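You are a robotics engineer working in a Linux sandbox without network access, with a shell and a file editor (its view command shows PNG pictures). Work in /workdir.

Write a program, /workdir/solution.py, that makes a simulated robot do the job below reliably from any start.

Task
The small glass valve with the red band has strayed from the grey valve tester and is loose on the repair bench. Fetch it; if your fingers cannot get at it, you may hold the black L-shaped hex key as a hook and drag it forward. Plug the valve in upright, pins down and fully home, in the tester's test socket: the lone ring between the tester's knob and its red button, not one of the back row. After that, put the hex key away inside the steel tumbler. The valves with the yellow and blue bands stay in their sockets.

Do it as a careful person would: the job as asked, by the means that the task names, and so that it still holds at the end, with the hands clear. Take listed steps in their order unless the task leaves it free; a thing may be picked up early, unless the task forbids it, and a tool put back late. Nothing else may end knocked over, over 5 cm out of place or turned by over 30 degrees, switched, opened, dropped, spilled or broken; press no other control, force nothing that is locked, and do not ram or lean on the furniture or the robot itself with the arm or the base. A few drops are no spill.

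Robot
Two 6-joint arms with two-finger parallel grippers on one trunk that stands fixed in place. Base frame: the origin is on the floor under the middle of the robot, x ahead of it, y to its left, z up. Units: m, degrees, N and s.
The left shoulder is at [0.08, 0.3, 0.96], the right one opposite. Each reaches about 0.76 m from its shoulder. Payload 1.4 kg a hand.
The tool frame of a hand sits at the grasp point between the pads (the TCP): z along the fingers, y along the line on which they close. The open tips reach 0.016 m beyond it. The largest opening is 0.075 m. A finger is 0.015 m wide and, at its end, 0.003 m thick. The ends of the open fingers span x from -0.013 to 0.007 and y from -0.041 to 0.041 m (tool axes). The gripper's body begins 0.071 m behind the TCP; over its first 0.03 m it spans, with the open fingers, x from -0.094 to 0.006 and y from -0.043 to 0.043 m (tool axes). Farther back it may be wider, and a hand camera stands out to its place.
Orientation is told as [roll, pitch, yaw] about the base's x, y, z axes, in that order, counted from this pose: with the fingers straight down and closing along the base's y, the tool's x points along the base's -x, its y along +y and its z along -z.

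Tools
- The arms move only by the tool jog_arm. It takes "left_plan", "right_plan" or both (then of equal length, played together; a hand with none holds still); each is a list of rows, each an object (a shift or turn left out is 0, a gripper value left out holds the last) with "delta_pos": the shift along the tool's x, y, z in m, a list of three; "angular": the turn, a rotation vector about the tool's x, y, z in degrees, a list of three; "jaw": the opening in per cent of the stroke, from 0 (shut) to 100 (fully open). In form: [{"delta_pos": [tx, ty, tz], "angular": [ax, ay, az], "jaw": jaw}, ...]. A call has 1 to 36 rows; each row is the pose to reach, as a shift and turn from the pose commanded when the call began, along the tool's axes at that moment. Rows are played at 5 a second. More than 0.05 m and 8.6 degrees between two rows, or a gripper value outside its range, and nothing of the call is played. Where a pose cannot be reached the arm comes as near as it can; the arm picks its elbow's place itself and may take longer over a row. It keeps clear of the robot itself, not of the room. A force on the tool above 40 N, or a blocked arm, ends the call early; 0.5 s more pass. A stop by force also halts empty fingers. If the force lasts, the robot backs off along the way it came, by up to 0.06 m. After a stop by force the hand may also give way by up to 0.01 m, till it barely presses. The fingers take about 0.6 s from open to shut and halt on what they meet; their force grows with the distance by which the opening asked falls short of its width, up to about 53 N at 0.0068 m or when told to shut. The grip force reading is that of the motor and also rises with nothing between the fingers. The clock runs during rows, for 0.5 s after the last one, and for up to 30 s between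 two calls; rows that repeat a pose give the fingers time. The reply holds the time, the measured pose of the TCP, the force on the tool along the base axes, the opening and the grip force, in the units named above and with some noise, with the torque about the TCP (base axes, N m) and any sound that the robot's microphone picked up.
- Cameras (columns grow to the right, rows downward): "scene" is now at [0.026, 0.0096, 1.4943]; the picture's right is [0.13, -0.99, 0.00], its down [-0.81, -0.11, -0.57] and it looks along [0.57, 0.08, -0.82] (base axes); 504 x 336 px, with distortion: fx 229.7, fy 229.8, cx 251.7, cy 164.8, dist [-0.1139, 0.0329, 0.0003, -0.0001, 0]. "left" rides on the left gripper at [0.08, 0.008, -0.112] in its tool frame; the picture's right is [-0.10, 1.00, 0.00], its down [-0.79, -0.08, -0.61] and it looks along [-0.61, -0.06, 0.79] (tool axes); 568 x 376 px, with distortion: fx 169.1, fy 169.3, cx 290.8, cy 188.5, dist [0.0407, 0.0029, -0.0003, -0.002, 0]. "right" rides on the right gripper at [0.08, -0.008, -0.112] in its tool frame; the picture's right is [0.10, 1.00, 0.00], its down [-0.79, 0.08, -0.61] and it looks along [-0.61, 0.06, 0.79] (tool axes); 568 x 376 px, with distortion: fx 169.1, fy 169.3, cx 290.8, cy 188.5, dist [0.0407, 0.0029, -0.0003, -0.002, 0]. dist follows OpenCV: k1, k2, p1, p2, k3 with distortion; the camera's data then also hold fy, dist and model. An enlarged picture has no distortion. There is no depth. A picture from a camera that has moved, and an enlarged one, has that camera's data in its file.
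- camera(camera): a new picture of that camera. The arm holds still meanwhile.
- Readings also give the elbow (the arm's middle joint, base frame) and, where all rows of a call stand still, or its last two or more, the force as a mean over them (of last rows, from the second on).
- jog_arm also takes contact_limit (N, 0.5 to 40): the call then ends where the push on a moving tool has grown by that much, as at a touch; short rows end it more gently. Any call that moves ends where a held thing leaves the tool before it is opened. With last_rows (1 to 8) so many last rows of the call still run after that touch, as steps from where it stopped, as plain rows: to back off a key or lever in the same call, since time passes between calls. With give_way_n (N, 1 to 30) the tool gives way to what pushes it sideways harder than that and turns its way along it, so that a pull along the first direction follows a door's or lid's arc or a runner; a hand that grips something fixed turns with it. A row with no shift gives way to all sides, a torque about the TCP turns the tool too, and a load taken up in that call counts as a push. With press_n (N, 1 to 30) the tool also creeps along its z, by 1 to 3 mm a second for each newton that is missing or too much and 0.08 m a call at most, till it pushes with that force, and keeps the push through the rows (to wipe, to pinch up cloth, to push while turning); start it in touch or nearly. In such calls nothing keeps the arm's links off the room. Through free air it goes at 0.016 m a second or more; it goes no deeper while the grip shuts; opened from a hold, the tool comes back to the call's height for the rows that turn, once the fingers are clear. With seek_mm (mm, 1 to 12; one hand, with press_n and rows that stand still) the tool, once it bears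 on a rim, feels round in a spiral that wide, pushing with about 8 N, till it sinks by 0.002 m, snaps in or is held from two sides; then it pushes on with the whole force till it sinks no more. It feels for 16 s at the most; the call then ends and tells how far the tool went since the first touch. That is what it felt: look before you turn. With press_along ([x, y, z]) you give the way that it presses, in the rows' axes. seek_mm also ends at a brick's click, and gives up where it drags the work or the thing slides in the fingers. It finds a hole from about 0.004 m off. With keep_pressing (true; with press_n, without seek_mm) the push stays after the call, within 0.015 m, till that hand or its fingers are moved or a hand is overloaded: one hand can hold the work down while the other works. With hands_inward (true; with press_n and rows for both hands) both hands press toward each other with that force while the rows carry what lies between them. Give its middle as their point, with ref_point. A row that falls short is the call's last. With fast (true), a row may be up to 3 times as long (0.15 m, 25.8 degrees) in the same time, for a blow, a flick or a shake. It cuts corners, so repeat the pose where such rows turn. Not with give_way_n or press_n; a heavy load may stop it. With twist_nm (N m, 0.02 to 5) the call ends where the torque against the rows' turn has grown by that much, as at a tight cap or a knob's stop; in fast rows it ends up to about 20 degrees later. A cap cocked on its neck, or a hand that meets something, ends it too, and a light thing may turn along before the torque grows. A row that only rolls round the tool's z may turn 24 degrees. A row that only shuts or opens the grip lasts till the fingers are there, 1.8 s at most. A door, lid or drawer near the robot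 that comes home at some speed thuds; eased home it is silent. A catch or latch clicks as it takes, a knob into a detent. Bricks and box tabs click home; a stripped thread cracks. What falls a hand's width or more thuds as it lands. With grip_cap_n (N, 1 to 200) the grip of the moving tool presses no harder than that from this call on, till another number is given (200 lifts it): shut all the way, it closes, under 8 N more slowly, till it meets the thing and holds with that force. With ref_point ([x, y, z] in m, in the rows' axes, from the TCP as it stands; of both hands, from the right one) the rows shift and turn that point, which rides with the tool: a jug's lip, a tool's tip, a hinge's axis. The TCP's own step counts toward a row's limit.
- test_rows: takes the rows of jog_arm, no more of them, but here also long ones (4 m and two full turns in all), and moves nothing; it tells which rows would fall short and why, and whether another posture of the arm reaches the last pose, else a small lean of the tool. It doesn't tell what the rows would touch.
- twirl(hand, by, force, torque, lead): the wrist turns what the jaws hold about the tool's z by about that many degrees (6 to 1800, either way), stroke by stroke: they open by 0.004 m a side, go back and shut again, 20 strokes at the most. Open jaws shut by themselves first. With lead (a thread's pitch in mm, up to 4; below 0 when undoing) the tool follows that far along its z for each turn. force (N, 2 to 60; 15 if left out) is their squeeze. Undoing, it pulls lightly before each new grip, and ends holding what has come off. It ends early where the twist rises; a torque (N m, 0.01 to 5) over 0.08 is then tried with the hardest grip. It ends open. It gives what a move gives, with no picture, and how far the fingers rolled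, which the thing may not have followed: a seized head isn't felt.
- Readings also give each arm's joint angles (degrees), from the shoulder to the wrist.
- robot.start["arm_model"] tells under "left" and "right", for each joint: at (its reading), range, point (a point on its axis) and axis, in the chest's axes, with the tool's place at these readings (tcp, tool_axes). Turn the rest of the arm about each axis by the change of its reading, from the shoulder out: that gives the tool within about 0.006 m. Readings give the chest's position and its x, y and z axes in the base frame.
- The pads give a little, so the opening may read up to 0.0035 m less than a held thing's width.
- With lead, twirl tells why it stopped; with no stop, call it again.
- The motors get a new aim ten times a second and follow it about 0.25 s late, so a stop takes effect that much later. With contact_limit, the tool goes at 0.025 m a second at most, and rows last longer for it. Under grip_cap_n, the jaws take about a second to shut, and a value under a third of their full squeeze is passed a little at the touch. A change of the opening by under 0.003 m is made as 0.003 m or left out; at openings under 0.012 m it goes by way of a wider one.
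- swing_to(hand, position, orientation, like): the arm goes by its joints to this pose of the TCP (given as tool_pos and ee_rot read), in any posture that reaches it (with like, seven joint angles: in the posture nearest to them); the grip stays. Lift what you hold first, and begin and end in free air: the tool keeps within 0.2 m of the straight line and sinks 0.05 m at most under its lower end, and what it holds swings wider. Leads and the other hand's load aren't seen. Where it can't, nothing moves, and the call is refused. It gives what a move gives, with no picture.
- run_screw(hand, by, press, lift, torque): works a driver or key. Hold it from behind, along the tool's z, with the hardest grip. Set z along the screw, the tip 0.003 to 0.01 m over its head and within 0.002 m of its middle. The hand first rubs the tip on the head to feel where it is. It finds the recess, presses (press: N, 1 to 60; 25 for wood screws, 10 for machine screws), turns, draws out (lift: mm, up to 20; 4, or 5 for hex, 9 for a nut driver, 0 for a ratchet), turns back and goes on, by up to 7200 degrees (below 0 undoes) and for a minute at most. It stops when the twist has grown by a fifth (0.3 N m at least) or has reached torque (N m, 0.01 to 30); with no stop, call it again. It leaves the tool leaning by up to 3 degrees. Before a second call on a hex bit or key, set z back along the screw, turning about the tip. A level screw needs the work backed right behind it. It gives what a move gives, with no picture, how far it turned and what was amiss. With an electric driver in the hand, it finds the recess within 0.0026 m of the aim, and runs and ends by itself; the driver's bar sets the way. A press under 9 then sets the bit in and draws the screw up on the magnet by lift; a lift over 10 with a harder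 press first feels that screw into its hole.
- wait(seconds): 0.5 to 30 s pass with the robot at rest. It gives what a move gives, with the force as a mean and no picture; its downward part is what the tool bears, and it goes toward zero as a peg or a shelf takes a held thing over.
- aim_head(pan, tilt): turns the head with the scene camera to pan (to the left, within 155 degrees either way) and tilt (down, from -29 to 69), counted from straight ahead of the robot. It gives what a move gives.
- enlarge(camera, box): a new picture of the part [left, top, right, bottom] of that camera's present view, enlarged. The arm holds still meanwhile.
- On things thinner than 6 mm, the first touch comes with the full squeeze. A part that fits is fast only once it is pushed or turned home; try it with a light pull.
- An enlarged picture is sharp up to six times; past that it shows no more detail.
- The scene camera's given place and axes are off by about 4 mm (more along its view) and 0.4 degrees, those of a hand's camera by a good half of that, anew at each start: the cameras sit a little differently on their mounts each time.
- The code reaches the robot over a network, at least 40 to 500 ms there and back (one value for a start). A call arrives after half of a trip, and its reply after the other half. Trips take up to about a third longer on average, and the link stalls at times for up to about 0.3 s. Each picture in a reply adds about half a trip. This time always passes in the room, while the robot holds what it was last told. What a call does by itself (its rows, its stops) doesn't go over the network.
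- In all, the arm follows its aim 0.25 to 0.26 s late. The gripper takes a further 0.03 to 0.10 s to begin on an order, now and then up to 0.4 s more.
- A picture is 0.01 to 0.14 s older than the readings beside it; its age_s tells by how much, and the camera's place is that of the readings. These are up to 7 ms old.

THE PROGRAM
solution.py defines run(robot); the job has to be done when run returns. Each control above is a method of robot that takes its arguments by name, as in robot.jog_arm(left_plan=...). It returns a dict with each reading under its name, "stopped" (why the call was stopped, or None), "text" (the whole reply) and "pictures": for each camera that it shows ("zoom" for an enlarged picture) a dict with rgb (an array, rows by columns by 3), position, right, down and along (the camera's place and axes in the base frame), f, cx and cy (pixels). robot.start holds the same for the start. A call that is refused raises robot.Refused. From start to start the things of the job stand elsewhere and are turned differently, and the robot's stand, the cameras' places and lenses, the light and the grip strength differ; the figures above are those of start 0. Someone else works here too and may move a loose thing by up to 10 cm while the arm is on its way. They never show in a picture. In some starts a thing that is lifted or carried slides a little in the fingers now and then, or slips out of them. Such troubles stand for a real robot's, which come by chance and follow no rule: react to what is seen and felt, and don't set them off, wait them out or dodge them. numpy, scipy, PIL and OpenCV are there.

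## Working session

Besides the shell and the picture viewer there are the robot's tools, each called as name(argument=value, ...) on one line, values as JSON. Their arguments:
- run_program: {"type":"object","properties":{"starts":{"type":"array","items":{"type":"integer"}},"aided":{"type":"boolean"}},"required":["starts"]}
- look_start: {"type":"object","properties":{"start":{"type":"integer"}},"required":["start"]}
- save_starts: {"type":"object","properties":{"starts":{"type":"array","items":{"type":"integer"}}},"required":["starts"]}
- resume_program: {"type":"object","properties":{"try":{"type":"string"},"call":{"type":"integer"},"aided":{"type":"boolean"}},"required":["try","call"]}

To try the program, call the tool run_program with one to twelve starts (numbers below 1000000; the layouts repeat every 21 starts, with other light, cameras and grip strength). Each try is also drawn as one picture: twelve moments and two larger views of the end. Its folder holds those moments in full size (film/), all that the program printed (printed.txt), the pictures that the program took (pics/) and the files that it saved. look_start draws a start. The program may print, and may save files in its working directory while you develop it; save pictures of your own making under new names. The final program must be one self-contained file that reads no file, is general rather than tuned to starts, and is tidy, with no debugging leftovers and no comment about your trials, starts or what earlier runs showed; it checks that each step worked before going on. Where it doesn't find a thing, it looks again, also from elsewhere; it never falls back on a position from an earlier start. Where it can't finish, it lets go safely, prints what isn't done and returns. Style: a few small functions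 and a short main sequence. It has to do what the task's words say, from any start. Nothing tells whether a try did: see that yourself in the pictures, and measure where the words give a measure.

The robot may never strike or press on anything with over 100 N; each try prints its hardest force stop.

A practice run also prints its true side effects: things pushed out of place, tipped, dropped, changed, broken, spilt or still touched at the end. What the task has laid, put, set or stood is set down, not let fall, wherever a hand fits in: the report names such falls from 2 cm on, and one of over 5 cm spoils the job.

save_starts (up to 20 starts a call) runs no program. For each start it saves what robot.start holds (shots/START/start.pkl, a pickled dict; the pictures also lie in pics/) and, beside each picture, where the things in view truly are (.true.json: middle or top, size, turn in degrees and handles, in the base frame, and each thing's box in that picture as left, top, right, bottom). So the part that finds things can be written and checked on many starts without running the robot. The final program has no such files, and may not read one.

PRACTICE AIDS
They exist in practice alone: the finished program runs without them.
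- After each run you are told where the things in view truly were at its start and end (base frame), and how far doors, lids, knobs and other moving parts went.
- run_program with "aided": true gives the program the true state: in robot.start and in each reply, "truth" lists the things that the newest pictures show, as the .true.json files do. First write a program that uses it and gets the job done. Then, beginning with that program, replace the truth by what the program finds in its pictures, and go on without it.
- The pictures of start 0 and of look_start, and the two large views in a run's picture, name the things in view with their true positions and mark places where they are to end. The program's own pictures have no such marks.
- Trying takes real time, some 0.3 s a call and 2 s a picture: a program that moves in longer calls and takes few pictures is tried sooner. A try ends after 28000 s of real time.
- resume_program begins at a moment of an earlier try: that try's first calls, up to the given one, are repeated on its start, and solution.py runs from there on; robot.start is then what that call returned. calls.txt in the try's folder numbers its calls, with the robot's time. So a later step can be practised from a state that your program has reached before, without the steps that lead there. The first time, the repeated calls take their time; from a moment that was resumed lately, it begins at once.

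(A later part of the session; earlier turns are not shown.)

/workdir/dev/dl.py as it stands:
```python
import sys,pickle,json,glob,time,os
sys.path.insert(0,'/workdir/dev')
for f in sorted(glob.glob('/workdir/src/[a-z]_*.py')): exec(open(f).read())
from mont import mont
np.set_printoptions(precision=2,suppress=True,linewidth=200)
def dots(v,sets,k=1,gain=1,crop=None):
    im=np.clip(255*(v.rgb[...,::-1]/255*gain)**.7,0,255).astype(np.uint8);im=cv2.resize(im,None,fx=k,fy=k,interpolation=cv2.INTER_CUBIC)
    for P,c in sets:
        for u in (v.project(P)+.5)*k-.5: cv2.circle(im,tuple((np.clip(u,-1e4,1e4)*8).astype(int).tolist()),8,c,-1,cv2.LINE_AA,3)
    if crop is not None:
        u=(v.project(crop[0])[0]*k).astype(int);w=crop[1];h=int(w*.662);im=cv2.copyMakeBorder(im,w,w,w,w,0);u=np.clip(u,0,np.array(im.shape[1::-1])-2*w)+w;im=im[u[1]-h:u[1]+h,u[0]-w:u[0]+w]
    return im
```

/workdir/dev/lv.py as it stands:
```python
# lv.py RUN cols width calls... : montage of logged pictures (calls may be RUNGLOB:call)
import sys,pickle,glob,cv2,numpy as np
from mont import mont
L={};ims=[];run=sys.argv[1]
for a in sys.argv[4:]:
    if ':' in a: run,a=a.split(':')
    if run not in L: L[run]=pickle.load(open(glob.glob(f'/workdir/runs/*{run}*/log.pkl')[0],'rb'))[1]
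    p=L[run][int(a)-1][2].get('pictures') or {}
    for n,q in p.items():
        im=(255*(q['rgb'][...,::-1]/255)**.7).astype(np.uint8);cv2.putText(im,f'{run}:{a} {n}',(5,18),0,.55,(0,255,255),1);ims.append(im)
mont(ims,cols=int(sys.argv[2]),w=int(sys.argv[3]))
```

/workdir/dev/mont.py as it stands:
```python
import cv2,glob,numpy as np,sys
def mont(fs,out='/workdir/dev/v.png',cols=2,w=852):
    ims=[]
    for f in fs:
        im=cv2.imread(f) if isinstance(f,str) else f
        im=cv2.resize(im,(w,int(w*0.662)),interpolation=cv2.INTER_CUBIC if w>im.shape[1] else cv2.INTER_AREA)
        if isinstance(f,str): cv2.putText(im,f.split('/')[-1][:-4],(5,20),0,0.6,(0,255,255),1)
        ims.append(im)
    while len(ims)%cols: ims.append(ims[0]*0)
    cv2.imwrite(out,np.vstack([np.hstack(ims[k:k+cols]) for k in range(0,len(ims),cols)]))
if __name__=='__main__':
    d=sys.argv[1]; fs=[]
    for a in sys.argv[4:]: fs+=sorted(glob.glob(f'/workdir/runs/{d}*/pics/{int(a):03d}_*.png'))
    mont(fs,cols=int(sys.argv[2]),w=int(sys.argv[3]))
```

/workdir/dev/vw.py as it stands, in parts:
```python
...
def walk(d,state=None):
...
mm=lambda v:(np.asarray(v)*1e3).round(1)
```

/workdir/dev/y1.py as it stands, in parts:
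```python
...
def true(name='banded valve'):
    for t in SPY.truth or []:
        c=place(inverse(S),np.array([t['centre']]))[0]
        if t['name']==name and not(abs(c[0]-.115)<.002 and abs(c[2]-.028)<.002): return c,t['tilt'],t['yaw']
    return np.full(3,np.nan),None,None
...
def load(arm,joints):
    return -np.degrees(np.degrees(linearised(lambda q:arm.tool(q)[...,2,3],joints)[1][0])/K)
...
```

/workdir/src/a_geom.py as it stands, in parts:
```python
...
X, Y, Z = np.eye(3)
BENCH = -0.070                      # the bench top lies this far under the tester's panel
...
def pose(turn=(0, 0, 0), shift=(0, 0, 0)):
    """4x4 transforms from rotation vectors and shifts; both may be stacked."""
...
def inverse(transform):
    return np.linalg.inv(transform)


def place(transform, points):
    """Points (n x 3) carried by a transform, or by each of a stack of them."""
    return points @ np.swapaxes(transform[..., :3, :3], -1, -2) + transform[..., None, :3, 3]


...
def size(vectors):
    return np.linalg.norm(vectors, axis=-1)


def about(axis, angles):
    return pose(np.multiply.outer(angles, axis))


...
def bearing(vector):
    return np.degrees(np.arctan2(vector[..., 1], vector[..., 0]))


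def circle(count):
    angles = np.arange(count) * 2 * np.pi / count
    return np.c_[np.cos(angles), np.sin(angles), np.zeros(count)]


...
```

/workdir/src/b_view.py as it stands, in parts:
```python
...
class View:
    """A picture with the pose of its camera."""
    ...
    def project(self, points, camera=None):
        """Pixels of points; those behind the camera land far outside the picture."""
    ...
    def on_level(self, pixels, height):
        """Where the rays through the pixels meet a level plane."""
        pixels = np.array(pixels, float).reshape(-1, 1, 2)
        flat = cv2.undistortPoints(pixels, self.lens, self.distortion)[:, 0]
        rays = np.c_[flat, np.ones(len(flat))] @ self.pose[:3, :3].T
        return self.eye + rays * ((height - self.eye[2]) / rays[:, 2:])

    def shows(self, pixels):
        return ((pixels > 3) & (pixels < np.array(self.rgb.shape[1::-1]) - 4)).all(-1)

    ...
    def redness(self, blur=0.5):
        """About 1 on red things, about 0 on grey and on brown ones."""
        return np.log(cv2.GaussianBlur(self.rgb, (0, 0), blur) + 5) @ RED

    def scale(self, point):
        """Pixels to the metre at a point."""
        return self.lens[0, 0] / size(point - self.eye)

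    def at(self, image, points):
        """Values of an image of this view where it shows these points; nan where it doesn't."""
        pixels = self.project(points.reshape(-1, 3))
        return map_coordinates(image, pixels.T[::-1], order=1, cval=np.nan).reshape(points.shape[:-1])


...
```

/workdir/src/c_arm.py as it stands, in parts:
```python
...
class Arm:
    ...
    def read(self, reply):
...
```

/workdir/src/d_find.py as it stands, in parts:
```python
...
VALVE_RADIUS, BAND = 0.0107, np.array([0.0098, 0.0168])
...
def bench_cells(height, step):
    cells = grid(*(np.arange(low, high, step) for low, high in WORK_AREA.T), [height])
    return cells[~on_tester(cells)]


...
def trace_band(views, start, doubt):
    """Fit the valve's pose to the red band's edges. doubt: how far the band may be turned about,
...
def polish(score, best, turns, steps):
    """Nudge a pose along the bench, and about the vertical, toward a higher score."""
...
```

View /workdir/dev/v.png

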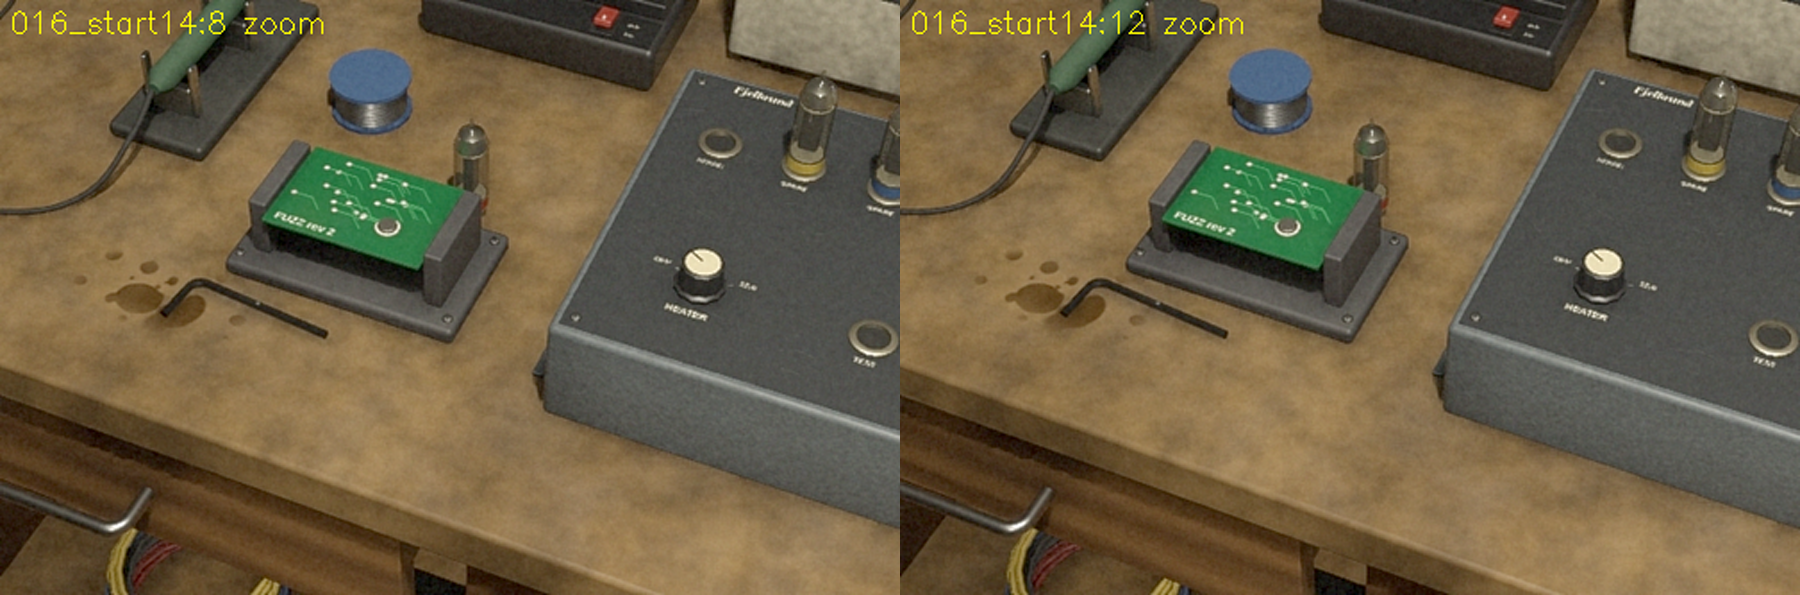

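```bash
cd /workdir; cat > dev/t16.py <<'E'
exec(open('/workdir/dev/vw.py').read())
V={}
for d in('016_start14','016_start8','016_start11'):
    V[d]=[(i,tag,v) for i,tag,v,tr,a in walk(d) if v.shows(v.project(np.array([0,.29,-.05])))[0]]
    print(d,[(i,tag,mm(v.eye).round().tolist()) for i,tag,v in V[d] if tag!='scene'][:14])
pickle.dump({d:[(i,t,v.picture,v.pose) for i,t,v in V[d]] for d in V},open('/workdir/dev/holder.pkl','wb'))
v=[v for i,t,v in V['016_start14'] if i==8][0]
k=504/900
for n,p,z in[('plate front left',(228,265),.007),('plate front right',(450,335),.007),('plate back right',(508,235),.007),('post R top back',(470,195),.048),('post R top front',(432,252),.025),('post R foot front',(436,303),.007),('post L top front',(258,204),.025),('post L foot',(260,250),.007),('post L top back',(300,143),.048),('spool top',(370,70),.03),('spool foot',(370,132),0),('iron stand',(203,158),0),('station',(650,90),0),('bench edge',(300,475),0),('bench edge',(600,570),0)]:
    print(n,mm(v.on_level(np.array(p)*k,BENCH+z)[0]))
E
python3 dev/t16.py; python3 - <<'E'
import json
for t in json.load(open('/workdir/shots/14/pics/000_scene.true.json'))['things']: print({k:v for k,v in t.items() if k!='box'})
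E
```

```text
016_start14 [(8, 'scene*', [-603.0, -28.0, 612.0]), (12, 'scene*', [-603.0, -28.0, 612.0]), (13, 'scene*', [-603.0, -28.0, 612.0]), (19, 'left', [-198.0, -20.0, 233.0]), (23, 'left', [-170.0, 143.0, 247.0]), (25, 'left', [-246.0, 27.0, 191.0]), (27, 'left', [-6.0, 136.0, 160.0]), (90, 'scene*', [-603.0, -28.0, 612.0]), (93, 'left', [-166.0, 56.0, 198.0]), (119, 'scene*', [-603.0, -28.0, 612.0]), (120, 'scene*', [-603.0, -28.0, 612.0]), (124, 'scene*', [-603.0, -28.0, 612.0]), (125, 'scene*', [-603.0, -28.0, 612.0]), (129, 'scene*', [-603.0, -28.0, 612.0])]
016_start8 [(8, 'scene*', [-586.0, -115.0, 623.0]), (12, 'scene*', [-586.0, -115.0, 623.0]), (13, 'scene*', [-586.0, -115.0, 623.0]), (17, 'left', [-159.0, -108.0, 259.0]), (21, 'left', [-253.0, 17.0, 199.0]), (57, 'scene*', [-586.0, -115.0, 623.0]), (58, 'scene*', [-586.0, -115.0, 623.0]), (60, 'left', [-172.0, 66.0, 200.0]), (96, 'scene*', [-586.0, -115.0, 623.0]), (97, 'scene*', [-586.0, -115.0, 623.0]), (99, 'left', [-210.0, 345.0, 104.0]), (102, 'left', [-186.0, 205.0, 130.0]), (103, 'left*', [-186.0, 205.0, 130.0]), (126, 'left', [-163.0, 42.0, 170.0])]
016_start11 [(8, 'scene*', [-607.0, 122.0, 601.0]), (12, 'scene*', [-607.0, 122.0, 601.0]), (13, 'scene*', [-607.0, 122.0, 601.0]), (15, 'left', [-230.0, 238.0, 170.0]), (19, 'left', [-228.0, 21.0, 202.0]), (21, 'left', [-234.0, 198.0, 258.0]), (23, 'left', [-238.0, 148.0, 200.0]), (46, 'scene*', [-607.0, 122.0, 601.0]), (49, 'right', [-243.0, -79.0, 219.0]), (53, 'right', [-199.0, -218.0, 232.0]), (59, 'right', [-149.0, -140.0, 218.0]), (73, 'right', [-128.0, -49.0, 77.0]), (91, 'scene*', [-607.0, 122.0, 601.0]), (105, 'right', [-126.0, -48.0, 80.0])]
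plate front left [-33.8 371.3 -63. ]
plate front right [-32.7 226.5 -63. ]
plate back right [ 57.4 227.6 -63. ]
post R top back [ 39.5 245.3 -22. ]
post R top front [  8.6 256.1 -45. ]
post R foot front [-12.6 244.3 -63. ]
post L top front [  4.  369.3 -45. ]
post L foot [-14.8 359.8 -63. ]
post L top back [ 40.7 357.8 -22. ]
spool top [141.4 360.1 -40. ]
spool foot [117.6 350.  -70. ]
iron stand [ 51.3 437.5 -70. ]
station [231.9 196.4 -70. ]
bench edge [-153.6  261.9  -70. ]
bench edge [-146.7   91.4  -70. ]
{'name': 'banded valve', 'centre': [0.7, 0.32, 0.853], 'size': [0.021, 0.021, 0.066], 'yaw': 0.0, 'tilt': 0, 'foot_top_z': [0.82, 0.886]}
{'name': 'valve tester test socket', 'centre': [0.626, 0.06, 0.892], 'size': [0.026, 0.026, 0.003], 'yaw': -90.0, 'tilt': 0, 'foot_top_z': [0.89, 0.893]}
{'name': 'hex key', 'centre': [0.559, 0.404, 0.822], 'size': [0.095, 0.036, 0.005], 'yaw': 84.0, 'tilt': 0, 'foot_top_z': [0.82, 0.825], 'handles': [[0.573, 0.393, 0.822]]}
{'name': 'steel tumbler', 'centre': [0.53, -0.083, 0.864], 'size': [0.076, 0.074, 0.087], 'yaw': -124.0, 'tilt': 0, 'foot_top_z': [0.82, 0.907]}
{'name': 'heater voltage knob', 'centre': [0.626, 0.155, 0.899], 'handles': [[0.626, 0.155, 0.903]], 'moves': 'turns', 'axis': [0.0, 0.0, -1.0], 'pivot': [0.626, 0.155, 0.89], 'now': 0.0, 'shut_open': [0.0, 120.0]}
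{'name': 'valve tester power switch', 'centre': [0.626, -0.14, 0.896], 'handles': [[0.619, -0.14, 0.899]], 'moves': 'turns', 'axis': [0.0, -1.0, 0.0], 'pivot': [0.626, -0.14, 0.895], 'now': -7.0, 'shut_open': [-7.0, 7.0]}
{'name': 'shorts test button', 'centre': [0.621, -0.085, 0.894], 'handles': [[0.621, -0.085, 0.897]], 'moves': 'slides', 'axis': [0.0, 0.0, -1.0], 'now': -0.0, 'shut_open': [0.0, 0.003]}
{'name': 'pickup bobbin', 'centre': [0.716, -0.34, 0.895], 'moves': 'turns', 'axis': [1.0, 0.0, 0.0], 'pivot': [0.706, -0.34, 0.895], 'now': 0.0, 'shut_open': [0.0, 360.0]}
{'name': 'crimping lever', 'centre': [0.599, -0.55, 1.007], 'handles': [[0.561, -0.55, 1.053]], 'moves': 'turns', 'axis': [0.0, -1.0, 0.0], 'pivot': [0.696, -0.55, 0.892], 'now': -50.0, 'shut_open': [-50.0, 3.0]}
{'name': 'emission test button', 'centre': [0.621, -0.03, 0.894], 'handles': [[0.621, -0.03, 0.897]], 'moves': 'slides', 'axis': [0.0, 0.0, -1.0], 'now': -0.0, 'shut_open': [0.0, 0.003]}
{'name': 'small parts drawer', 'centre': [0.636, 0.5, 0.716], 'handles': [[0.45, 0.5, 0.73]], 'moves': 'slides', 'axis': [-1.0, 0.0, 0.0], 'now': 0.0, 'shut_open': [0.0, 0.3]}
{'name': 'banded valve', 'centre': [0.741, 0.13, 0.918], 'size': [0.021, 0.021, 0.066], 'yaw': -90.0, 'tilt': 0, 'foot_top_z': [0.885, 0.951]}
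{'name': 'waxing sponge', 'centre': [0.536, -0.67, 0.836], 'corners': [[0.497, -0.633, 0.823], [0.487, -0.692, 0.837], [0.575, -0.707, 0.849], [0.585, -0.648, 0.823]], 'top_z': 0.852}
{'name': 'banded valve', 'centre': [0.741, 0.08, 0.918], 'size': [0.021, 0.021, 0.066], 'yaw': -90.0, 'tilt': 0, 'foot_top_z': [0.885, 0.951]}
{'name': 'string drawer', 'centre': [0.636, 0.0, 0.716], 'handles': [[0.45, 0.0, 0.73]], 'moves': 'slides', 'axis': [-1.0, 0.0, 0.0], 'now': 0.0, 'shut_open': [0.0, 0.3]}
{'name': 'soldering iron', 'centre': [0.781, 0.53, 0.863], 'size': [0.018, 0.19, 0.018], 'yaw': -90.0, 'tilt': 0, 'foot_top_z': [0.854, 0.872]}
```

```bash
cd /workdir; python3 dev/rp.py '016_start3' 2>&1 | cut -c1-170 | tail -32; python3 dev/rp.py '016_start11' 2>&1 | cut -c1-170 | tail -32;  python3 dev/rp.py '016_start8' 2>&1 | cut -c1-170 | tail -12
```

```text
102 grip 4.3 [-119.9  248.5  -67.5]
103   moved key [-114  247  -68] yaw-94 tilt0
103 ! stopped in row 4 (left hand): the held thing left the tool; the commanded p None
Trying again, as the left arm stopped: stopped in row 4 (left hand): the held thing left the tool; the commanded pose is now the measured one.
109 key 1.20 [-116.  244.  -68.] [-114  247  -68] yaw-94 tilt0
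110 key 1.20 [-114.  245.  -68.] [-114  247  -68] yaw-94 tilt0
110 plan key left hold 16 None
116 key 1.20 [-115.  247.  -68.] [-114  247  -68] yaw-94 tilt0
123 pressed 3 [-125.6  281.3  -48.7] tips 3.4
126 pressed 3 [-124.6  281.5  -48.7] tips 3.4
127 grip 4.3 [-114.6  247.2  -67.5]
128   moved key [-104  248  -40] yaw-96 tilt4
128 grip 4.3 [-104.9  249.2  -39.1]
129   moved key [-94 262 -68] yaw-98 tilt0
129 ! stopped in row 3 (left hand): the held thing left the tool; the commanded p None
Trying again, as the left arm stopped: stopped in row 3 (left hand): the held thing left the tool; the commanded pose is now the measured one.
135 key 1.20 [-94. 260. -68.] [-94 262 -68] yaw-98 tilt0
136 key 1.20 [-96. 260. -68.] [-94 262 -68] yaw-98 tilt0
136 plan key left hold 10 None
139 key 1.20 [-97. 261. -68.] [-94 262 -68] yaw-98 tilt0
146 pressed 3 [-108.1  291.5  -49.4] tips 3.4
149 pressed 3 [-107.6  291.2  -49.4] tips 3.4
150 grip 4.4 [-97.1 261.  -67.5]
151   moved key [-88 263 -37] yaw-99 tilt5
151 grip 4.4 [-87.3 261.8 -37.1]
152   moved key [-111 -136  147] yaw-44 tilt93
154 tum 0.82 [-101. -138.] [-102 -140  -26] yaw-87 tilt0
155 tum 0.81 [-101. -138.] [-102 -140  -26] yaw-87 tilt0
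156   moved key [-109 -137  127] yaw-34 tilt91
156 grip 4.4 [-102.5 -141.9  127.4]
159   moved key [-105 -138   -6] yaw138 tilt79
162   moved key [ -97 -141  -23] yaw158 tilt64
160   moved key [-106  272  -67] yaw68 tilt0
161   moved key [-103  280  -68] yaw69 tilt0
165 pressed 3 [-129.   168.9  -47.1] tips 4.2
168 pressed 3 [-126.9  167.4  -48. ] tips 4.3
Trying again, as the key is not in the fingers.
174 key 1.20 [-106.  277.  -68.] [-103  280  -68] yaw69 tilt0
175 key 1.20 [-106.  277.  -68.] [-103  280  -68] yaw69 tilt0
175 plan key left hold 5 None
181 key 1.20 [-102.  281.  -68.] [-103  280  -68] yaw69 tilt0
189 pressed 3 [-104.3  235.2  -45.7] tips 5.6
192 pressed 3 [-101.2  232.5  -46.5] tips 5.8
193   moved key [-93 277 -63] yaw70 tilt16
193 grip 3.7 [-102.3  281.1  -67.5]
194   moved key [-89 274 -33] yaw70 tilt12
194 grip 3.7 [-97.  278.  -37.4]
195   moved key [-100  222  -68] yaw76 tilt0
195 ! stopped in row 4 (left hand): the held thing left the tool; the commanded p None
Trying again, as the left arm stopped: stopped in row 4 (left hand): the held thing left the tool; the commanded pose is now the measured one.
201 key 1.20 [-103.  219.  -68.] [-100  222  -68] yaw76 tilt0
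202 key 1.20 [-101.  219.  -68.] [-100  222  -68] yaw76 tilt0
202 plan key left hold 5 None
208 key 1.20 [-100.  224.  -68.] [-100  222  -68] yaw76 tilt0
215 pressed 3 [-93.3 178.7 -42.2] tips 9.1
218 pressed 3 [-92.1 178.4 -41.7] tips 10.7
Trying again, as the key is not in the fingers.
224 key 1.20 [-102.  218.  -68.] [-99 221 -68] yaw77 tilt0
225 key 1.20 [-102.  218.  -68.] [-99 221 -68] yaw77 tilt0
225 plan key left hold 5 None
231 key 1.19 [-95. 226. -68.] [-99 221 -68] yaw77 tilt0
239 pressed 3 [-88.6 180.6 -41.2] tips 10.1
242 pressed 3 [-85.1 178.9 -41.9] tips 10.3
TROUBLE the key is not in the fingers
137   moved key [-111   51  -67] yaw-90 tilt1
137 grip 4.2 [-117.5   49.3  -67.5]
138   moved key [-104   51  -37] yaw-90 tilt4
138 grip 4.2 [-109.1   48.3  -37.1]
139   moved key [-104 -292  164] yaw-77 tilt92
141 tum 0.81 [ -94. -294.] [ -92 -296  -26] yaw-45 tilt0
142 tum 0.80 [ -93. -294.] [ -92 -296  -26] yaw-45 tilt0
143   moved key [-103 -296  144] yaw-128 tilt90
143 grip 4.2 [ -92.8 -295.7  143.1]
146   moved key [-103 -296   -2] yaw140 tilt78
146   moved tumbler [ -98 -298  -26] yaw-45 tilt0
150   moved key [ -95 -304  -23] yaw130 tilt65
```

```bash
cd /workdir; grep -n -E "camera|enlarge" runs/016_start3/calls.txt | tail -12 | cut -c1-80; grep -n -E "camera|enlarge" runs/016_start8/calls.txt | tail -12| cut -c1-80; python3 dev/lv.py 016_start3 4 470 016_start3:154 157 158 161 016_start8:141 144 145 148
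```

```text
138:138 300.0 s camera
139:139 300.7 s enlarge
153:153 331.6 s camera
154:154 331.7 s enlarge
155:155 332.0 s enlarge
157:157 336.1 s camera
158:158 336.3 s enlarge
160:160 340.9 s camera
161:161 341.0 s enlarge
168:168 355.4 s camera
169:169 355.6 s enlarge
170:170 355.8 s enlarge
126:126 283.8 s camera
127:127 284.7 s enlarge
140:140 317.3 s camera
141:141 317.6 s enlarge
142:142 318.1 s enlarge
144:144 322.8 s camera
145:145 323.3 s enlarge
148:148 329.6 s camera
149:149 330.0 s enlarge
156:156 346.0 s camera
157:157 346.4 s enlarge
158:158 346.8 s enlarge
```

View /workdir/dev/v.png

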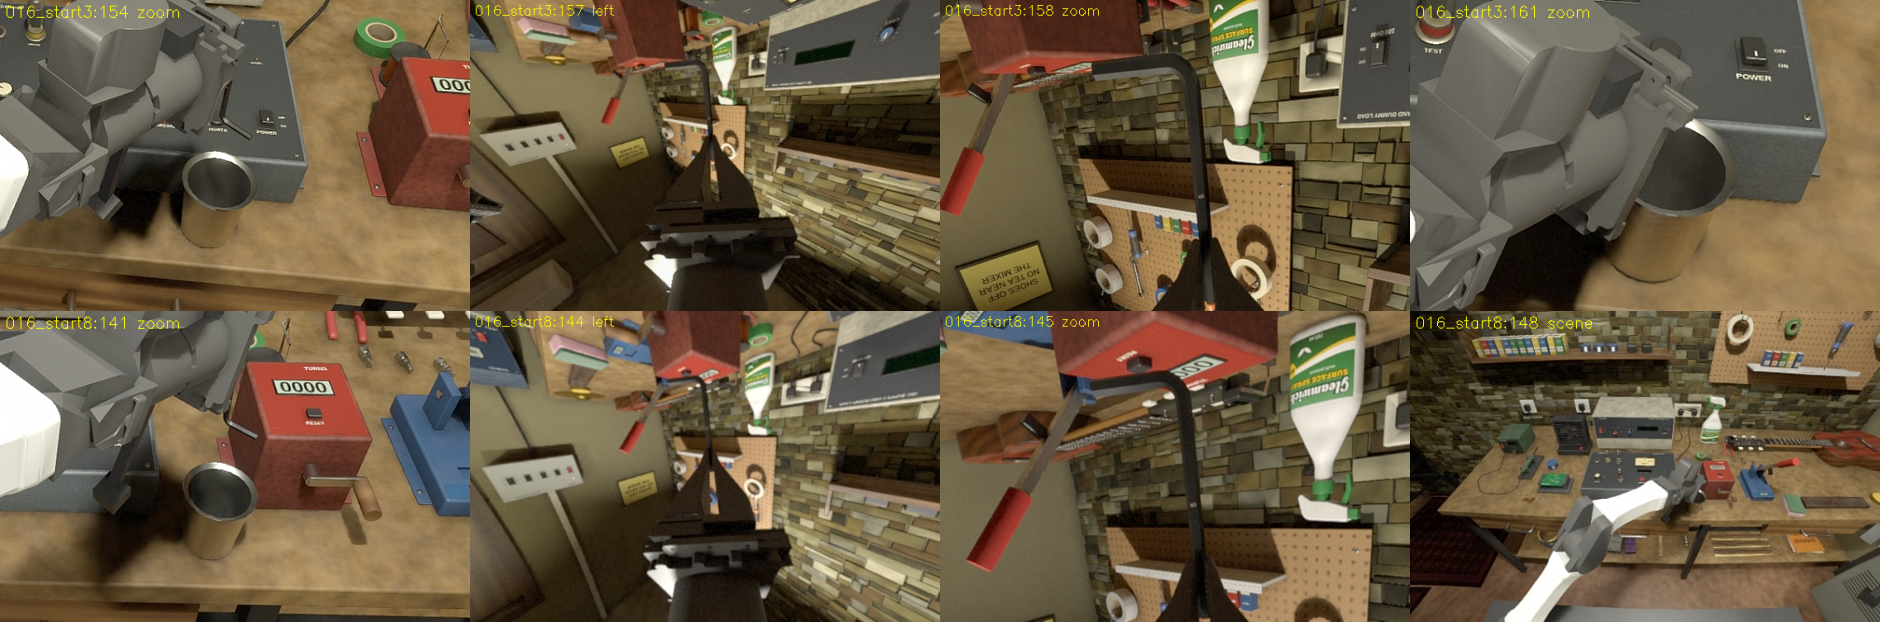

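```bash
cd /workdir; cat > dev/t17.py <<'E'
exec(open('/workdir/dev/dl.py').read())
mm=lambda v:(np.asarray(v)*1e3).round(1)
def unit(v): return v/(size(v)[...,None]+1e-12)
def warmth(view):
    rgb=np.log(cv2.GaussianBlur(view.rgb,(0,0),1)+3);return rgb[...,0]-rgb[...,2]
def body_score(view,warm,valves):
    axes,domes=valves[:,None,:3,2],place(valves,0.051*Z[None])
    toward=unit(view.eye-domes);side=unit(np.cross(axes,toward))
    angles=np.radians(np.linspace(-100,100,9))[:,None]
    spokes=np.cos(angles)*np.cross(toward,side)+np.sin(angles)*side
    core=domes-np.array([[.013],[.018],[.023]])*axes
    inner=np.stack([np.concatenate([domes+r*spokes,core+(r-.004)/2*side,core-(r-.004)/2*side],1) for r in(.004,.008)])
    outer=np.stack([np.concatenate([domes+r*spokes,core+r*side,core-r*side],1) for r in(.012,.015)])
    c=np.clip(view.at(warm,outer).mean(0)-view.at(warm,inner).mean(0),-.2,.6).reshape(-1,5,3).mean(-1)
    return np.nan_to_num(c[:,:3].min(-1)+c.mean(-1))
def band_score(view,red,valves):
    eyes=place(inverse(valves),view.eye[None])[:,0]
    P=place(valves@about(Z,bearing(eyes)),VALVE_RADIUS*about(Z,np.linspace(-70,70,9))[:,:3,0]+BAND.mean()*Z)
    return np.nan_to_num(np.clip(view.at(red,P),0,.8)/.8)
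if __name__=='__main__':
  O=pickle.load(open('/workdir/dev/valves.pkl','rb'))
  for o in O:
    v=View(o[3],o[4]);t=time.time();w=warmth(v);cells=bench_cells(BENCH,.003);cells=cells[v.shows(v.project(cells+.05*Z))]
    if not len(cells): continue
    P=pose(shift=cells);s=body_score(v,w,P);c=o[5]-.033*Z;near=size(cells-c)<.012
    b,sc=polish(lambda p:body_score(v,w,p),P[np.argmax(s*near)],(0,0),(.001,.0003)) if near.any() and s[near].max()>.1 else (None,0)
    f=np.argmax(np.where(size(cells-c)>.025,s,-1))
    if b is not None or s[f]>.4: print(o[0][4:],o[1],o[2],'%.1f'%(v.scale(c)/1e3),'true %.2f'%sc,'' if b is None else (mm(b[:2,3]-c[:2]).tolist(),np.round(band_score(v,v.redness(),b[None])[0].mean(),2).item()),'false %.2f'%s[f],mm(cells[f,:2]).round())
E
python3 dev/t17.py
```

```text
start1 6 scene* 0.9 true 0.00  false 0.48 [ 188. -234.]
start1 8 left 0.4 true 0.81 ([7.6, 4.3], 0.029999999329447746) false 0.69 [119. 348.]
start1 10 left 0.5 true 0.00  false 0.62 [ -7. 186.]
start1 12 left 0.3 true 0.20 ([6.3, 7.0], 0.10000000149011612) false 0.60 [125. 330.]
start1 14 left 0.4 true 0.00  false 0.63 [  44. -264.]
start1 16 left 0.4 true 1.13 ([9.4, 5.4], 0.009999999776482582) false 0.84 [ 29. 354.]
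start1 18 left 0.4 true 0.55 ([10.6, 8.0], 0.0) false 1.00 [113. 321.]
start1 21 right 0.3 true 0.00  false 0.94 [-190.  168.]
start1 23 right 0.3 true 0.24 ([-2.0, 13.9], 0.12999999523162842) false 0.52 [-157.  321.]
start1 25 right 0.4 true 0.00  false 0.51 [ -61. -225.]
start1 27 right 0.3 true 0.00  false 0.58 [113. 336.]
start1 29 right 0.3 true 0.00  false 0.55 [122. 306.]
start1 31 right 0.3 true 0.00  false 0.95 [ 83. 300.]
start1 33 scene 0.3 true 0.44 ([10.4, 4.7], 0.009999999776482582) false 0.64 [ 26. 342.]
start1 34 scene* 0.9 true 0.92 ([3.0, 1.3], 0.23000000417232513) false 0.78 [ 29. 339.]
start1 37 scene 0.3 true 0.43 ([11.7, 5.7], 0.009999999776482582) false 0.68 [  56. -444.]
start1 38 scene* 0.9 true 0.91 ([3.3, 1.3], 0.23999999463558197) false 0.80 [ 32. 270.]
start1 40 scene* 0.9 true 0.94 ([3.7, 2.0], 0.17000000178813934) false 0.76 [ 29. 336.]
start1 41 scene* 0.9 true 0.00  false 1.09 [  59. -444.]
start1 43 left 0.5 true 0.73 ([5.9, -3.3], 0.0) false 0.60 [ 89. 201.]
start1 45 left 0.5 true 0.85 ([1.0, 4.3], 0.029999999329447746) false 0.80 [-10. 333.]
start1 46 left* 2.9 true 0.00  false 0.47 [-142.  375.]
start1 50 left 0.4 true 0.00  false 0.55 [  92. -324.]
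start1 51 left* 2.5 true 0.00  false 0.62 [  92. -330.]
start1 52 left* 2.5 true 0.00  false 0.59 [  89. -336.]
start1 54 left 0.5 true 0.60 ([2.0, -6.0], 0.029999999329447746) false 0.75 [-115. -147.]
start1 55 left* 3.0 true 0.00  false 1.02 [  86. -405.]
start1 57 left 0.3 true 0.00  false 0.59 [-190.  156.]
start1 61 left 0.4 true 0.00  false 0.86 [-175.  408.]
start1 62 left* 2.4 true 0.00  false 0.47 [-154.  219.]
start1 63 left* 2.4 true 0.00  false 0.63 [-157.  288.]
start1 64 left* 2.4 true 0.00  false 0.77 [-157.  333.]
start1 65 left* 2.4 true 0.00  false 0.81 [-157.  330.]
start1 66 left* 2.4 true 0.00  false 0.74 [-157.  333.]
start1 68 left 0.5 true 0.00  false 0.41 [  62. -273.]
start1 69 left* 2.9 true 0.00  false 0.69 [ 146. -414.]
start1 71 left 0.3 true 0.00  false 0.57 [-154. -147.]
start1 77 right 0.4 true 0.27 ([-5.3, -0.7], 0.5299999713897705) false 0.64 [116. 339.]
start1 78 right* 2.3 true 0.61 ([-6.0, -0.3], 0.7200000286102295) false 0.55 [113. 330.]
start1 82 left 0.6 true 1.18 ([5.3, 6.7], 0.0) false 0.76 [125. 345.]
start1 83 left* 3.6 true 0.44 ([-3.7, -8.3], 0.019999999552965164) false 0.25 [ 56. 240.]
start1 102 left 1.0 true 0.00  false 0.68 [185.   6.]
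start1 103 left* 3.6 true 0.00  false 0.84 [182.   9.]
start1 106 scene 0.3 true 0.00  false 0.66 [  56. -444.]
start1 107 scene* 1.1 true 0.00  false 0.75 [ 32. 336.]
start1 110 scene 0.3 true 0.00  false 0.67 [  56. -444.]
start1 111 scene* 1.1 true 0.00  false 0.76 [ 32. 270.]
start1 112 scene* 1.8 true 0.00  false 0.41 [-130.  174.]
start1 114 left 0.5 true 0.00  false 0.85 [ -1. 261.]
start1 115 left* 1.7 true 0.00  false 0.87 [-61. 180.]
start1 132 scene 0.3 true 0.00  false 0.65 [ 26. 345.]
start1 133 scene* 1.1 true 0.00  false 0.78 [ 29. 339.]
start11 6 scene* 1.0 true 0.00  false 0.45 [188.  30.]
start11 7 scene 0.3 true 0.35 ([9.6, 2.0], 0.0) false 0.62 [131. 357.]
start11 8 scene* 0.9 true 0.83 ([3.6, 0.3], 0.019999999552965164) false 0.89 [ 32. 339.]
start11 9 scene* 0.9 true 0.00  false 0.57 [ 116. -447.]
start11 10 scene* 1.4 true 0.00  false 0.45 [-103.  -75.]
start11 11 scene 0.3 true 0.39 ([9.3, 2.0], 0.0) false 0.67 [ 29. 264.]
start11 12 scene* 0.9 true 0.81 ([3.0, 0.0], 0.019999999552965164) false 0.89 [ 32. 339.]
start11 13 scene* 1.4 true 0.88 ([3.4, -0.3], 0.019999999552965164) false 0.89 [ 32. 339.]
start11 15 left 0.4 true 0.72 ([11.6, 0.3], 0.0) false 0.81 [ 29. 255.]
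start11 17 left 0.6 true 0.00  false 0.54 [ 14. 186.]
start11 19 left 0.4 true 0.15 ([10.6, 4.9], 0.07999999821186066) false 0.91 [-187.  315.]
start11 21 left 0.4 true 0.44 ([1.3, 1.0], 0.019999999552965164) false 0.67 [-10. 351.]
start11 23 left 0.4 true 0.54 ([11.9, 4.3], 0.05000000074505806) false 1.05 [119. 330.]
start11 25 left 0.4 true 0.00  false 0.63 [ 101. -378.]
start11 27 left 0.7 true 1.14 ([9.9, 8.3], 0.009999999776482582) false 0.77 [128. 342.]
start11 28 left* 2.7 true 1.16 ([9.9, 8.1], 0.009999999776482582) false 0.64 [ 98. 273.]
start11 45 scene 0.3 true 0.00  false 0.65 [131. 357.]
start11 46 scene* 1.0 true 0.00  false 0.89 [ 32. 339.]
start11 47 scene* 1.7 true 0.00  false 0.71 [ 32. 258.]
start11 49 right 0.5 true 0.00  false 0.67 [ 68. 228.]
start11 51 right 0.6 true 0.00  false 0.66 [-82. -60.]
start11 53 right 0.4 true 0.00  false 0.79 [-178.  174.]
start11 55 right 0.5 true 0.00  false 0.79 [ -64. -450.]
start11 57 right 0.5 true 0.00  false 0.69 [ -49. -429.]
start11 59 right 0.5 true 0.00  false 0.53 [ 65. 171.]
start11 61 right 0.6 true 0.00  false 0.76 [ 65. 177.]
start11 75 scene 0.3 true 0.00  false 0.64 [131. 357.]
start11 76 scene* 1.6 true 0.00  false 0.47 [188.  30.]
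start11 90 scene 0.3 true 0.00  false 0.68 [ 23. 264.]
start11 91 scene* 1.0 true 0.00  false 0.87 [ 32. 339.]
start11 92 scene* 1.7 true 0.00  false 0.45 [188. 150.]
start11 94 right 0.7 true 0.00  false 0.54 [  41. -273.]
start11 107 scene 0.3 true 0.00  false 0.64 [ 23. 264.]
start11 108 scene* 1.6 true 0.00  false 0.45 [188.  33.]
start11 118 scene 0.3 true 0.00  false 0.65 [ 26. 342.]
start11 119 scene* 1.6 true 0.00  false 0.44 [188.  30.]
start11 129 scene 0.3 true 0.00  false 0.63 [ 23. 264.]
start11 130 scene* 1.6 true 0.00  false 0.46 [188.  30.]
start11 139 scene 0.3 true 0.00  false 0.63 [131. 357.]
start11 140 scene* 1.6 true 0.00  false 0.47 [188.  30.]
start11 147 right 1.0 true 0.00  false 0.65 [176.  36.]
start11 148 right* 3.6 true 0.00  false 0.97 [176.  36.]
start11 150 scene 0.3 true 0.00  false 0.69 [ 23. 264.]
start11 151 scene* 1.0 true 0.00  false 0.88 [ 32. 339.]
start11 154 left 0.5 true 0.00  false 0.61 [ 20. 189.]
start11 157 left 0.5 true 0.00  false 0.85 [ 20. 267.]
start11 173 scene 0.3 true 0.00  false 0.67 [ 26. 264.]
start11 174 scene* 1.0 true 0.00  false 0.91 [ 32. 339.]
start11 177 left 0.5 true 0.00  false 0.71 [ 32. 261.]
start11 178 left* 1.6 true 0.00  false 0.42 [-97. 267.]
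start11 180 left 0.4 true 0.00  false 0.81 [ 20. 267.]
start11 181 left* 1.5 true 0.00  false 0.43 [-124.  303.]
start11 200 scene 0.3 true 0.00  false 0.63 [ 26. 342.]
start11 201 scene* 1.0 true 0.00  false 0.87 [ 32. 339.]
start11 204 left 0.5 true 0.00  false 0.59 [  5. 189.]
start11 207 left 0.5 true 0.00  false 0.92 [ 20. 267.]
start11 208 left* 1.9 true 0.00  false 0.49 [-124.  240.]
start11 223 scene 0.3 true 0.00  false 0.63 [ 26. 342.]
start11 224 scene* 1.0 true 0.00  false 0.89 [ 32. 339.]
start11 227 left 0.5 true 0.00  false 0.60 [ 89. 189.]
start11 230 left 0.5 true 0.00  false 0.91 [ 20. 267.]
start11 231 left* 1.9 true 0.00  false 0.49 [-124.  243.]
start14 6 scene* 0.9 true 0.00  false 0.45 [188.  60.]
start14 7 scene 0.3 true 0.37 ([7.1, 2.7], 0.029999999329447746) false 0.76 [  59. -447.]
start14 8 scene* 0.9 true 0.84 ([3.9, 1.3], 0.10999999940395355) false 0.78 [ 29. 339.]
start14 9 scene* 0.8 true 0.00  false 0.47 [ 188. -240.]
start14 11 scene 0.3 true 0.41 ([7.7, 3.7], 0.029999999329447746) false 0.79 [  59. -447.]
start14 12 scene* 0.9 true 0.84 ([2.6, 1.0], 0.15000000596046448) false 0.77 [ 32. 336.]
start14 13 scene* 1.7 true 0.93 ([4.0, 1.0], 0.10999999940395355) false 0.80 [ 29. 336.]
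start14 15 left 0.4 true 0.86 ([6.0, 2.7], 0.029999999329447746) false 0.65 [ -61. -450.]
start14 17 left 0.5 true 0.00  false 0.64 [  8. 183.]
start14 19 left 0.3 true 0.17 ([6.0, 13.9], 0.019999999552965164) false 0.72 [-178.  240.]
start14 21 left 0.4 true 0.00  false 0.59 [  47. -264.]
start14 23 left 0.4 true 0.97 ([7.0, 4.7], 0.009999999776482582) false 0.82 [ 14. 222.]
start14 25 left 0.4 true 0.00  false 0.45 [-55. 309.]
start14 27 left 0.6 true 1.16 ([6.0, 13.3], 0.0) false 0.79 [125. 354.]
start14 28 left* 2.6 true 1.16 ([5.3, 9.6], 0.0) false 0.54 [ 95. 297.]
start14 41 scene 0.3 true 0.00  false 0.82 [  56. -447.]
start14 52 scene 0.3 true 0.00  false 0.81 [  56. -447.]
start14 63 scene 0.3 true 0.00  false 0.79 [  59. -450.]
start14 64 scene* 2.0 true 0.00  false 0.40 [188. -48.]
start14 73 scene 0.3 true 0.00  false 0.77 [  56. -447.]
start14 89 scene 0.3 true 0.00  false 0.79 [  56. -447.]
start14 90 scene* 1.0 true 0.00  false 0.79 [ 29. 336.]
start14 91 scene* 2.0 true 0.00  false 0.75 [ 32. 270.]
start14 93 left 0.7 true 0.00  false 0.69 [125. 333.]
start14 94 left* 2.6 true 0.00  false 0.55 [ 17. 210.]
start14 107 scene 0.3 true 0.00  false 0.78 [  59. -450.]
start14 114 left 1.0 true 0.00  false 0.59 [170.  15.]
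start14 115 left* 3.5 true 0.00  false 0.81 [167.  15.]
start14 118 scene 0.3 true 0.00  false 0.83 [  59. -447.]
start14 119 scene* 1.0 true 0.00  false 0.79 [ 29. 336.]
start14 120 scene* 2.0 true 0.00  false 0.71 [ 32. 270.]
start14 123 scene 0.3 true 0.00  false 0.81 [  59. -450.]
start14 124 scene* 1.0 true 0.00  false 0.79 [ 29. 336.]
start14 125 scene* 2.0 true 0.00  false 0.74 [ 32. 270.]
start14 128 scene 0.3 true 0.00  false 0.81 [  59. -447.]
start14 129 scene* 1.0 true 0.00  false 0.76 [ 32. 339.]
start14 130 scene* 2.0 true 0.00  false 0.73 [ 32. 270.]
start14 133 scene 0.3 true 0.00  false 0.81 [  59. -447.]
start14 134 scene* 1.0 true 0.00  false 0.78 [ 32. 270.]
start14 135 scene* 2.0 true 0.00  false 0.72 [ 32. 270.]
start3 6 scene* 0.9 true 0.00  false 0.50 [188. 156.]
start3 7 scene 0.2 true 0.35 ([5.9, 2.3], 0.009999999776482582) false 0.58 [128. 354.]
start3 8 scene* 0.9 true 0.85 ([0.4, -0.3], 0.10999999940395355) false 0.87 [158. 465.]
start3 9 scene* 0.9 true 0.00  false 0.62 [ 119. -387.]
start3 10 scene* 1.3 true 0.00  false 0.53 [-112. -102.]
start3 11 scene 0.2 true 0.35 ([5.9, 2.3], 0.009999999776482582) false 0.59 [128. 354.]
start3 12 scene* 0.9 true 0.83 ([1.1, -0.3], 0.10000000149011612) false 0.84 [158. 465.]
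start3 13 scene* 1.4 true 0.93 ([2.0, -0.3], 0.10000000149011612) false 0.79 [ 29. 336.]
start3 15 left 0.4 true 0.90 ([8.0, 3.7], 0.019999999552965164) false 0.85 [-103.  -78.]
start3 17 left 0.4 true 0.21 ([9.3, 5.3], 0.05999999865889549) false 0.89 [-190.  471.]
start3 19 left 0.5 true 0.00  false 0.79 [  8. 180.]
start3 21 left 0.4 true 0.00  false 1.08 [107. 333.]
start3 23 left 0.4 true 0.00  false 0.70 [ 101. -378.]
start3 25 left 0.5 true 0.00  false 0.55 [ -70. -450.]
start3 27 left 0.6 true 1.20 ([6.4, 13.9], 0.0) false 0.75 [122. 354.]
start3 28 left* 2.6 true 0.96 ([3.3, 10.0], 0.0) false 0.41 [ 98. 294.]
start3 41 scene 0.3 true 0.00  false 0.56 [128. 354.]
start3 52 scene 0.3 true 0.00  false 0.57 [128. 354.]
start3 60 left 1.0 true 0.00  false 0.93 [ -61. -435.]
start3 61 left* 3.5 true 0.00  false 0.80 [167.   9.]
start3 63 scene 0.3 true 0.00  false 0.59 [128. 354.]
start3 64 scene* 1.0 true 0.00  false 0.85 [158. 465.]
start3 67 left 0.9 true 0.00  false 1.17 [128. 330.]
start3 68 left* 3.2 true 0.00  false 0.55 [-52. 162.]
start3 85 scene 0.3 true 0.00  false 0.51 [  50. -450.]
start3 86 scene* 1.6 true 0.00  false 0.47 [-97. 192.]
start3 108 scene 0.3 true 0.00  false 0.59 [128. 354.]
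start3 109 scene* 1.0 true 0.00  false 0.86 [158. 465.]
start3 112 left 0.5 true 0.00  false 0.80 [ 32. 318.]
start3 115 left 0.4 true 0.00  false 0.89 [ 20. 264.]
start3 116 left* 1.5 true 0.00  false 0.43 [-91. 219.]
start3 134 scene 0.3 true 0.00  false 0.58 [128. 354.]
start3 135 scene* 1.0 true 0.00  false 0.87 [158. 465.]
start3 138 left 0.5 true 0.00  false 0.82 [ 32. 333.]
start3 153 scene 0.3 true 0.00  false 0.57 [128. 354.]
start3 154 scene* 0.9 true 0.00  false 0.67 [ 110. -429.]
start3 155 scene* 1.5 true 0.00  false 0.77 [-109. -102.]
start3 160 scene 0.3 true 0.00  false 0.58 [128. 354.]
start3 168 scene 0.3 true 0.00  false 0.58 [128. 354.]
start3 170 scene* 1.6 true 0.00  false 0.54 [-112. -102.]
start8 6 scene* 0.9 true 0.00  false 0.49 [188.  69.]
start8 7 scene 0.2 true 0.29 ([8.9, 5.6], 0.03999999910593033) false 0.50 [119. 360.]
start8 8 scene* 0.9 true 0.84 ([3.1, 1.7], 0.28999999165534973) false 0.75 [161. 468.]
start8 9 scene* 0.8 true 0.00  false 0.53 [ -31. -315.]
start8 10 scene* 1.2 true 0.00  false 1.12 [  53. -435.]
start8 11 scene 0.2 true 0.30 ([8.9, 5.6], 0.029999999329447746) false 0.50 [119. 360.]
start8 12 scene* 0.9 true 0.83 ([3.4, 1.7], 0.27000001072883606) false 0.75 [161. 468.]
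start8 13 scene* 1.2 true 0.91 ([3.7, 2.0], 0.25999999046325684) false 0.76 [161. 468.]
start8 15 left 0.4 true 0.81 ([8.1, 4.7], 0.029999999329447746) false 0.71 [ -64. -450.]
start8 17 left 0.3 true 0.00  false 0.66 [-160.  297.]
start8 19 left 0.4 true 0.00  false 0.81 [ -46. -258.]
start8 21 left 0.3 true 0.11 ([0.4, 11.1], 0.09000000357627869) false 0.55 [-19. 261.]
start8 23 left 0.4 true 0.38 ([1.0, -1.7], 0.6899999976158142) false 0.77 [ 104. -384.]
start8 25 left 0.4 true 0.00  false 0.68 [  5. 186.]
start8 27 left 0.6 true 1.08 ([4.9, 13.9], 0.009999999776482582) false 0.73 [131. 354.]
start8 28 left* 2.6 true 0.99 ([3.0, 12.0], 0.3199999928474426) false 0.85 [ 80. 285.]
start8 41 scene 0.3 true 0.00  false 0.47 [ 107. -411.]
start8 42 scene* 1.5 true 0.00  false 0.40 [ 188. -126.]
start8 56 scene 0.3 true 0.00  false 0.49 [119. 360.]
start8 57 scene* 1.0 true 0.00  false 0.76 [ 35. 270.]
start8 58 scene* 1.5 true 0.00  false 0.78 [ 35. 270.]
start8 60 left 0.7 true 0.00  false 0.83 [-16. 162.]
start8 61 left* 2.6 true 0.00  false 0.77 [-16. 162.]
start8 74 scene 0.3 true 0.00  false 0.47 [ 107. -411.]
start8 75 scene* 1.5 true 0.00  false 0.41 [ 188. -126.]
start8 84 scene 0.3 true 0.00  false 0.47 [ 107. -411.]
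start8 92 left 1.0 true 0.00  false 0.57 [170.  12.]
start8 93 left* 3.5 true 0.00  false 0.80 [170.  12.]
start8 95 scene 0.3 true 0.00  false 0.50 [119. 360.]
start8 96 scene* 1.0 true 0.00  false 0.75 [161. 468.]
start8 97 scene* 1.4 true 0.00  false 0.54 [-13. 261.]
start8 99 left 0.4 true 0.00  false 0.80 [149. 468.]
start8 102 left 0.5 true 0.00  false 0.95 [ 23. 267.]
start8 103 left* 2.1 true 0.00  false 0.48 [-124.  321.]
start8 120 scene 0.3 true 0.00  false 0.50 [119. 360.]
start8 121 scene* 1.4 true 0.00  false 0.84 [-88. 195.]
start8 140 scene 0.3 true 0.00  false 0.49 [119. 360.]
start8 141 scene* 0.9 true 0.00  false 1.12 [  53. -435.]
start8 142 scene* 1.5 true 0.00  false 1.11 [  53. -435.]
start8 148 scene 0.3 true 0.00  false 0.55 [-169. -180.]
start8 149 scene* 1.5 true 0.00  false 1.11 [  53. -435.]
start8 156 scene 0.3 true 0.00  false 0.50 [119. 360.]
start8 157 scene* 1.5 true 0.00  false 0.48 [188.  69.]
start8 158 scene* 1.5 true 0.00  false 1.11 [  53. -435.]
start4 9 scene* 0.9 true 0.00  false 0.46 [188. 159.]
start4 10 scene 0.2 true 0.29 ([8.1, 3.4], 0.029999999329447746) false 0.57 [ 113. -423.]
start4 11 scene* 0.9 true 0.77 ([2.1, 0.4], 0.12999999523162842) false 0.70 [ 32. 336.]
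start4 12 scene* 0.8 true 0.00  false 0.44 [ 188. -240.]
start4 13 scene* 1.2 true 0.00  false 0.57 [ -16. -324.]
start4 14 scene 0.2 true 0.27 ([9.3, 4.0], 0.03999999910593033) false 0.57 [ 113. -423.]
start4 15 scene* 0.9 true 0.79 ([2.7, 0.7], 0.11999999731779099) false 0.69 [ 32. 336.]
```

```bash
cd /workdir; cat > dev/t18.py <<'E'
exec(open('/workdir/dev/dl.py').read())
O=pickle.load(open('/workdir/dev/valves.pkl','rb'));ims=[]
def unit(v): return v/(size(v)[...,None]+1e-12)
for o in O:
    if (o[0][4:],o[1]) in [('start14',13),('start11',28),('start14',28),('start1',78)]:
        v=View(o[3],o[4]);k=450/(.05*v.scale(o[5]));f=o[5]-.033*Z
        if o[2]!='scene*': f=trace_band([v],pose(shift=f),[.01,.01,.01,.003,.003,.0001])[0][:3,3];print(f-o[5])
        c=f+.0515*Z;t=unit(v.eye-c);s=unit(np.cross(Z,t));u=np.cross(t,s);C=circle(36)
        im=dots(v,[(f+C*.0097+.0465*Z,(0,255,0)),(f+C*.0097+.0195*Z,(255,255,0)),(c+.0097*(C[:,:1]*s+C[:,1:2]*u),(0,0,255)),(f+np.outer(np.arange(0,.0661,.011),Z),(255,0,255))],k=k,gain=1.6,crop=(o[5][None]+.005*Z,450)).copy();ims.append(im)
mont(ims,cols=2,w=900)
E
python3 dev/t18.py
```

```text
[-0.    0.   -0.03]
[ 0.    0.   -0.03]
[ 0.    0.   -0.03]
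```

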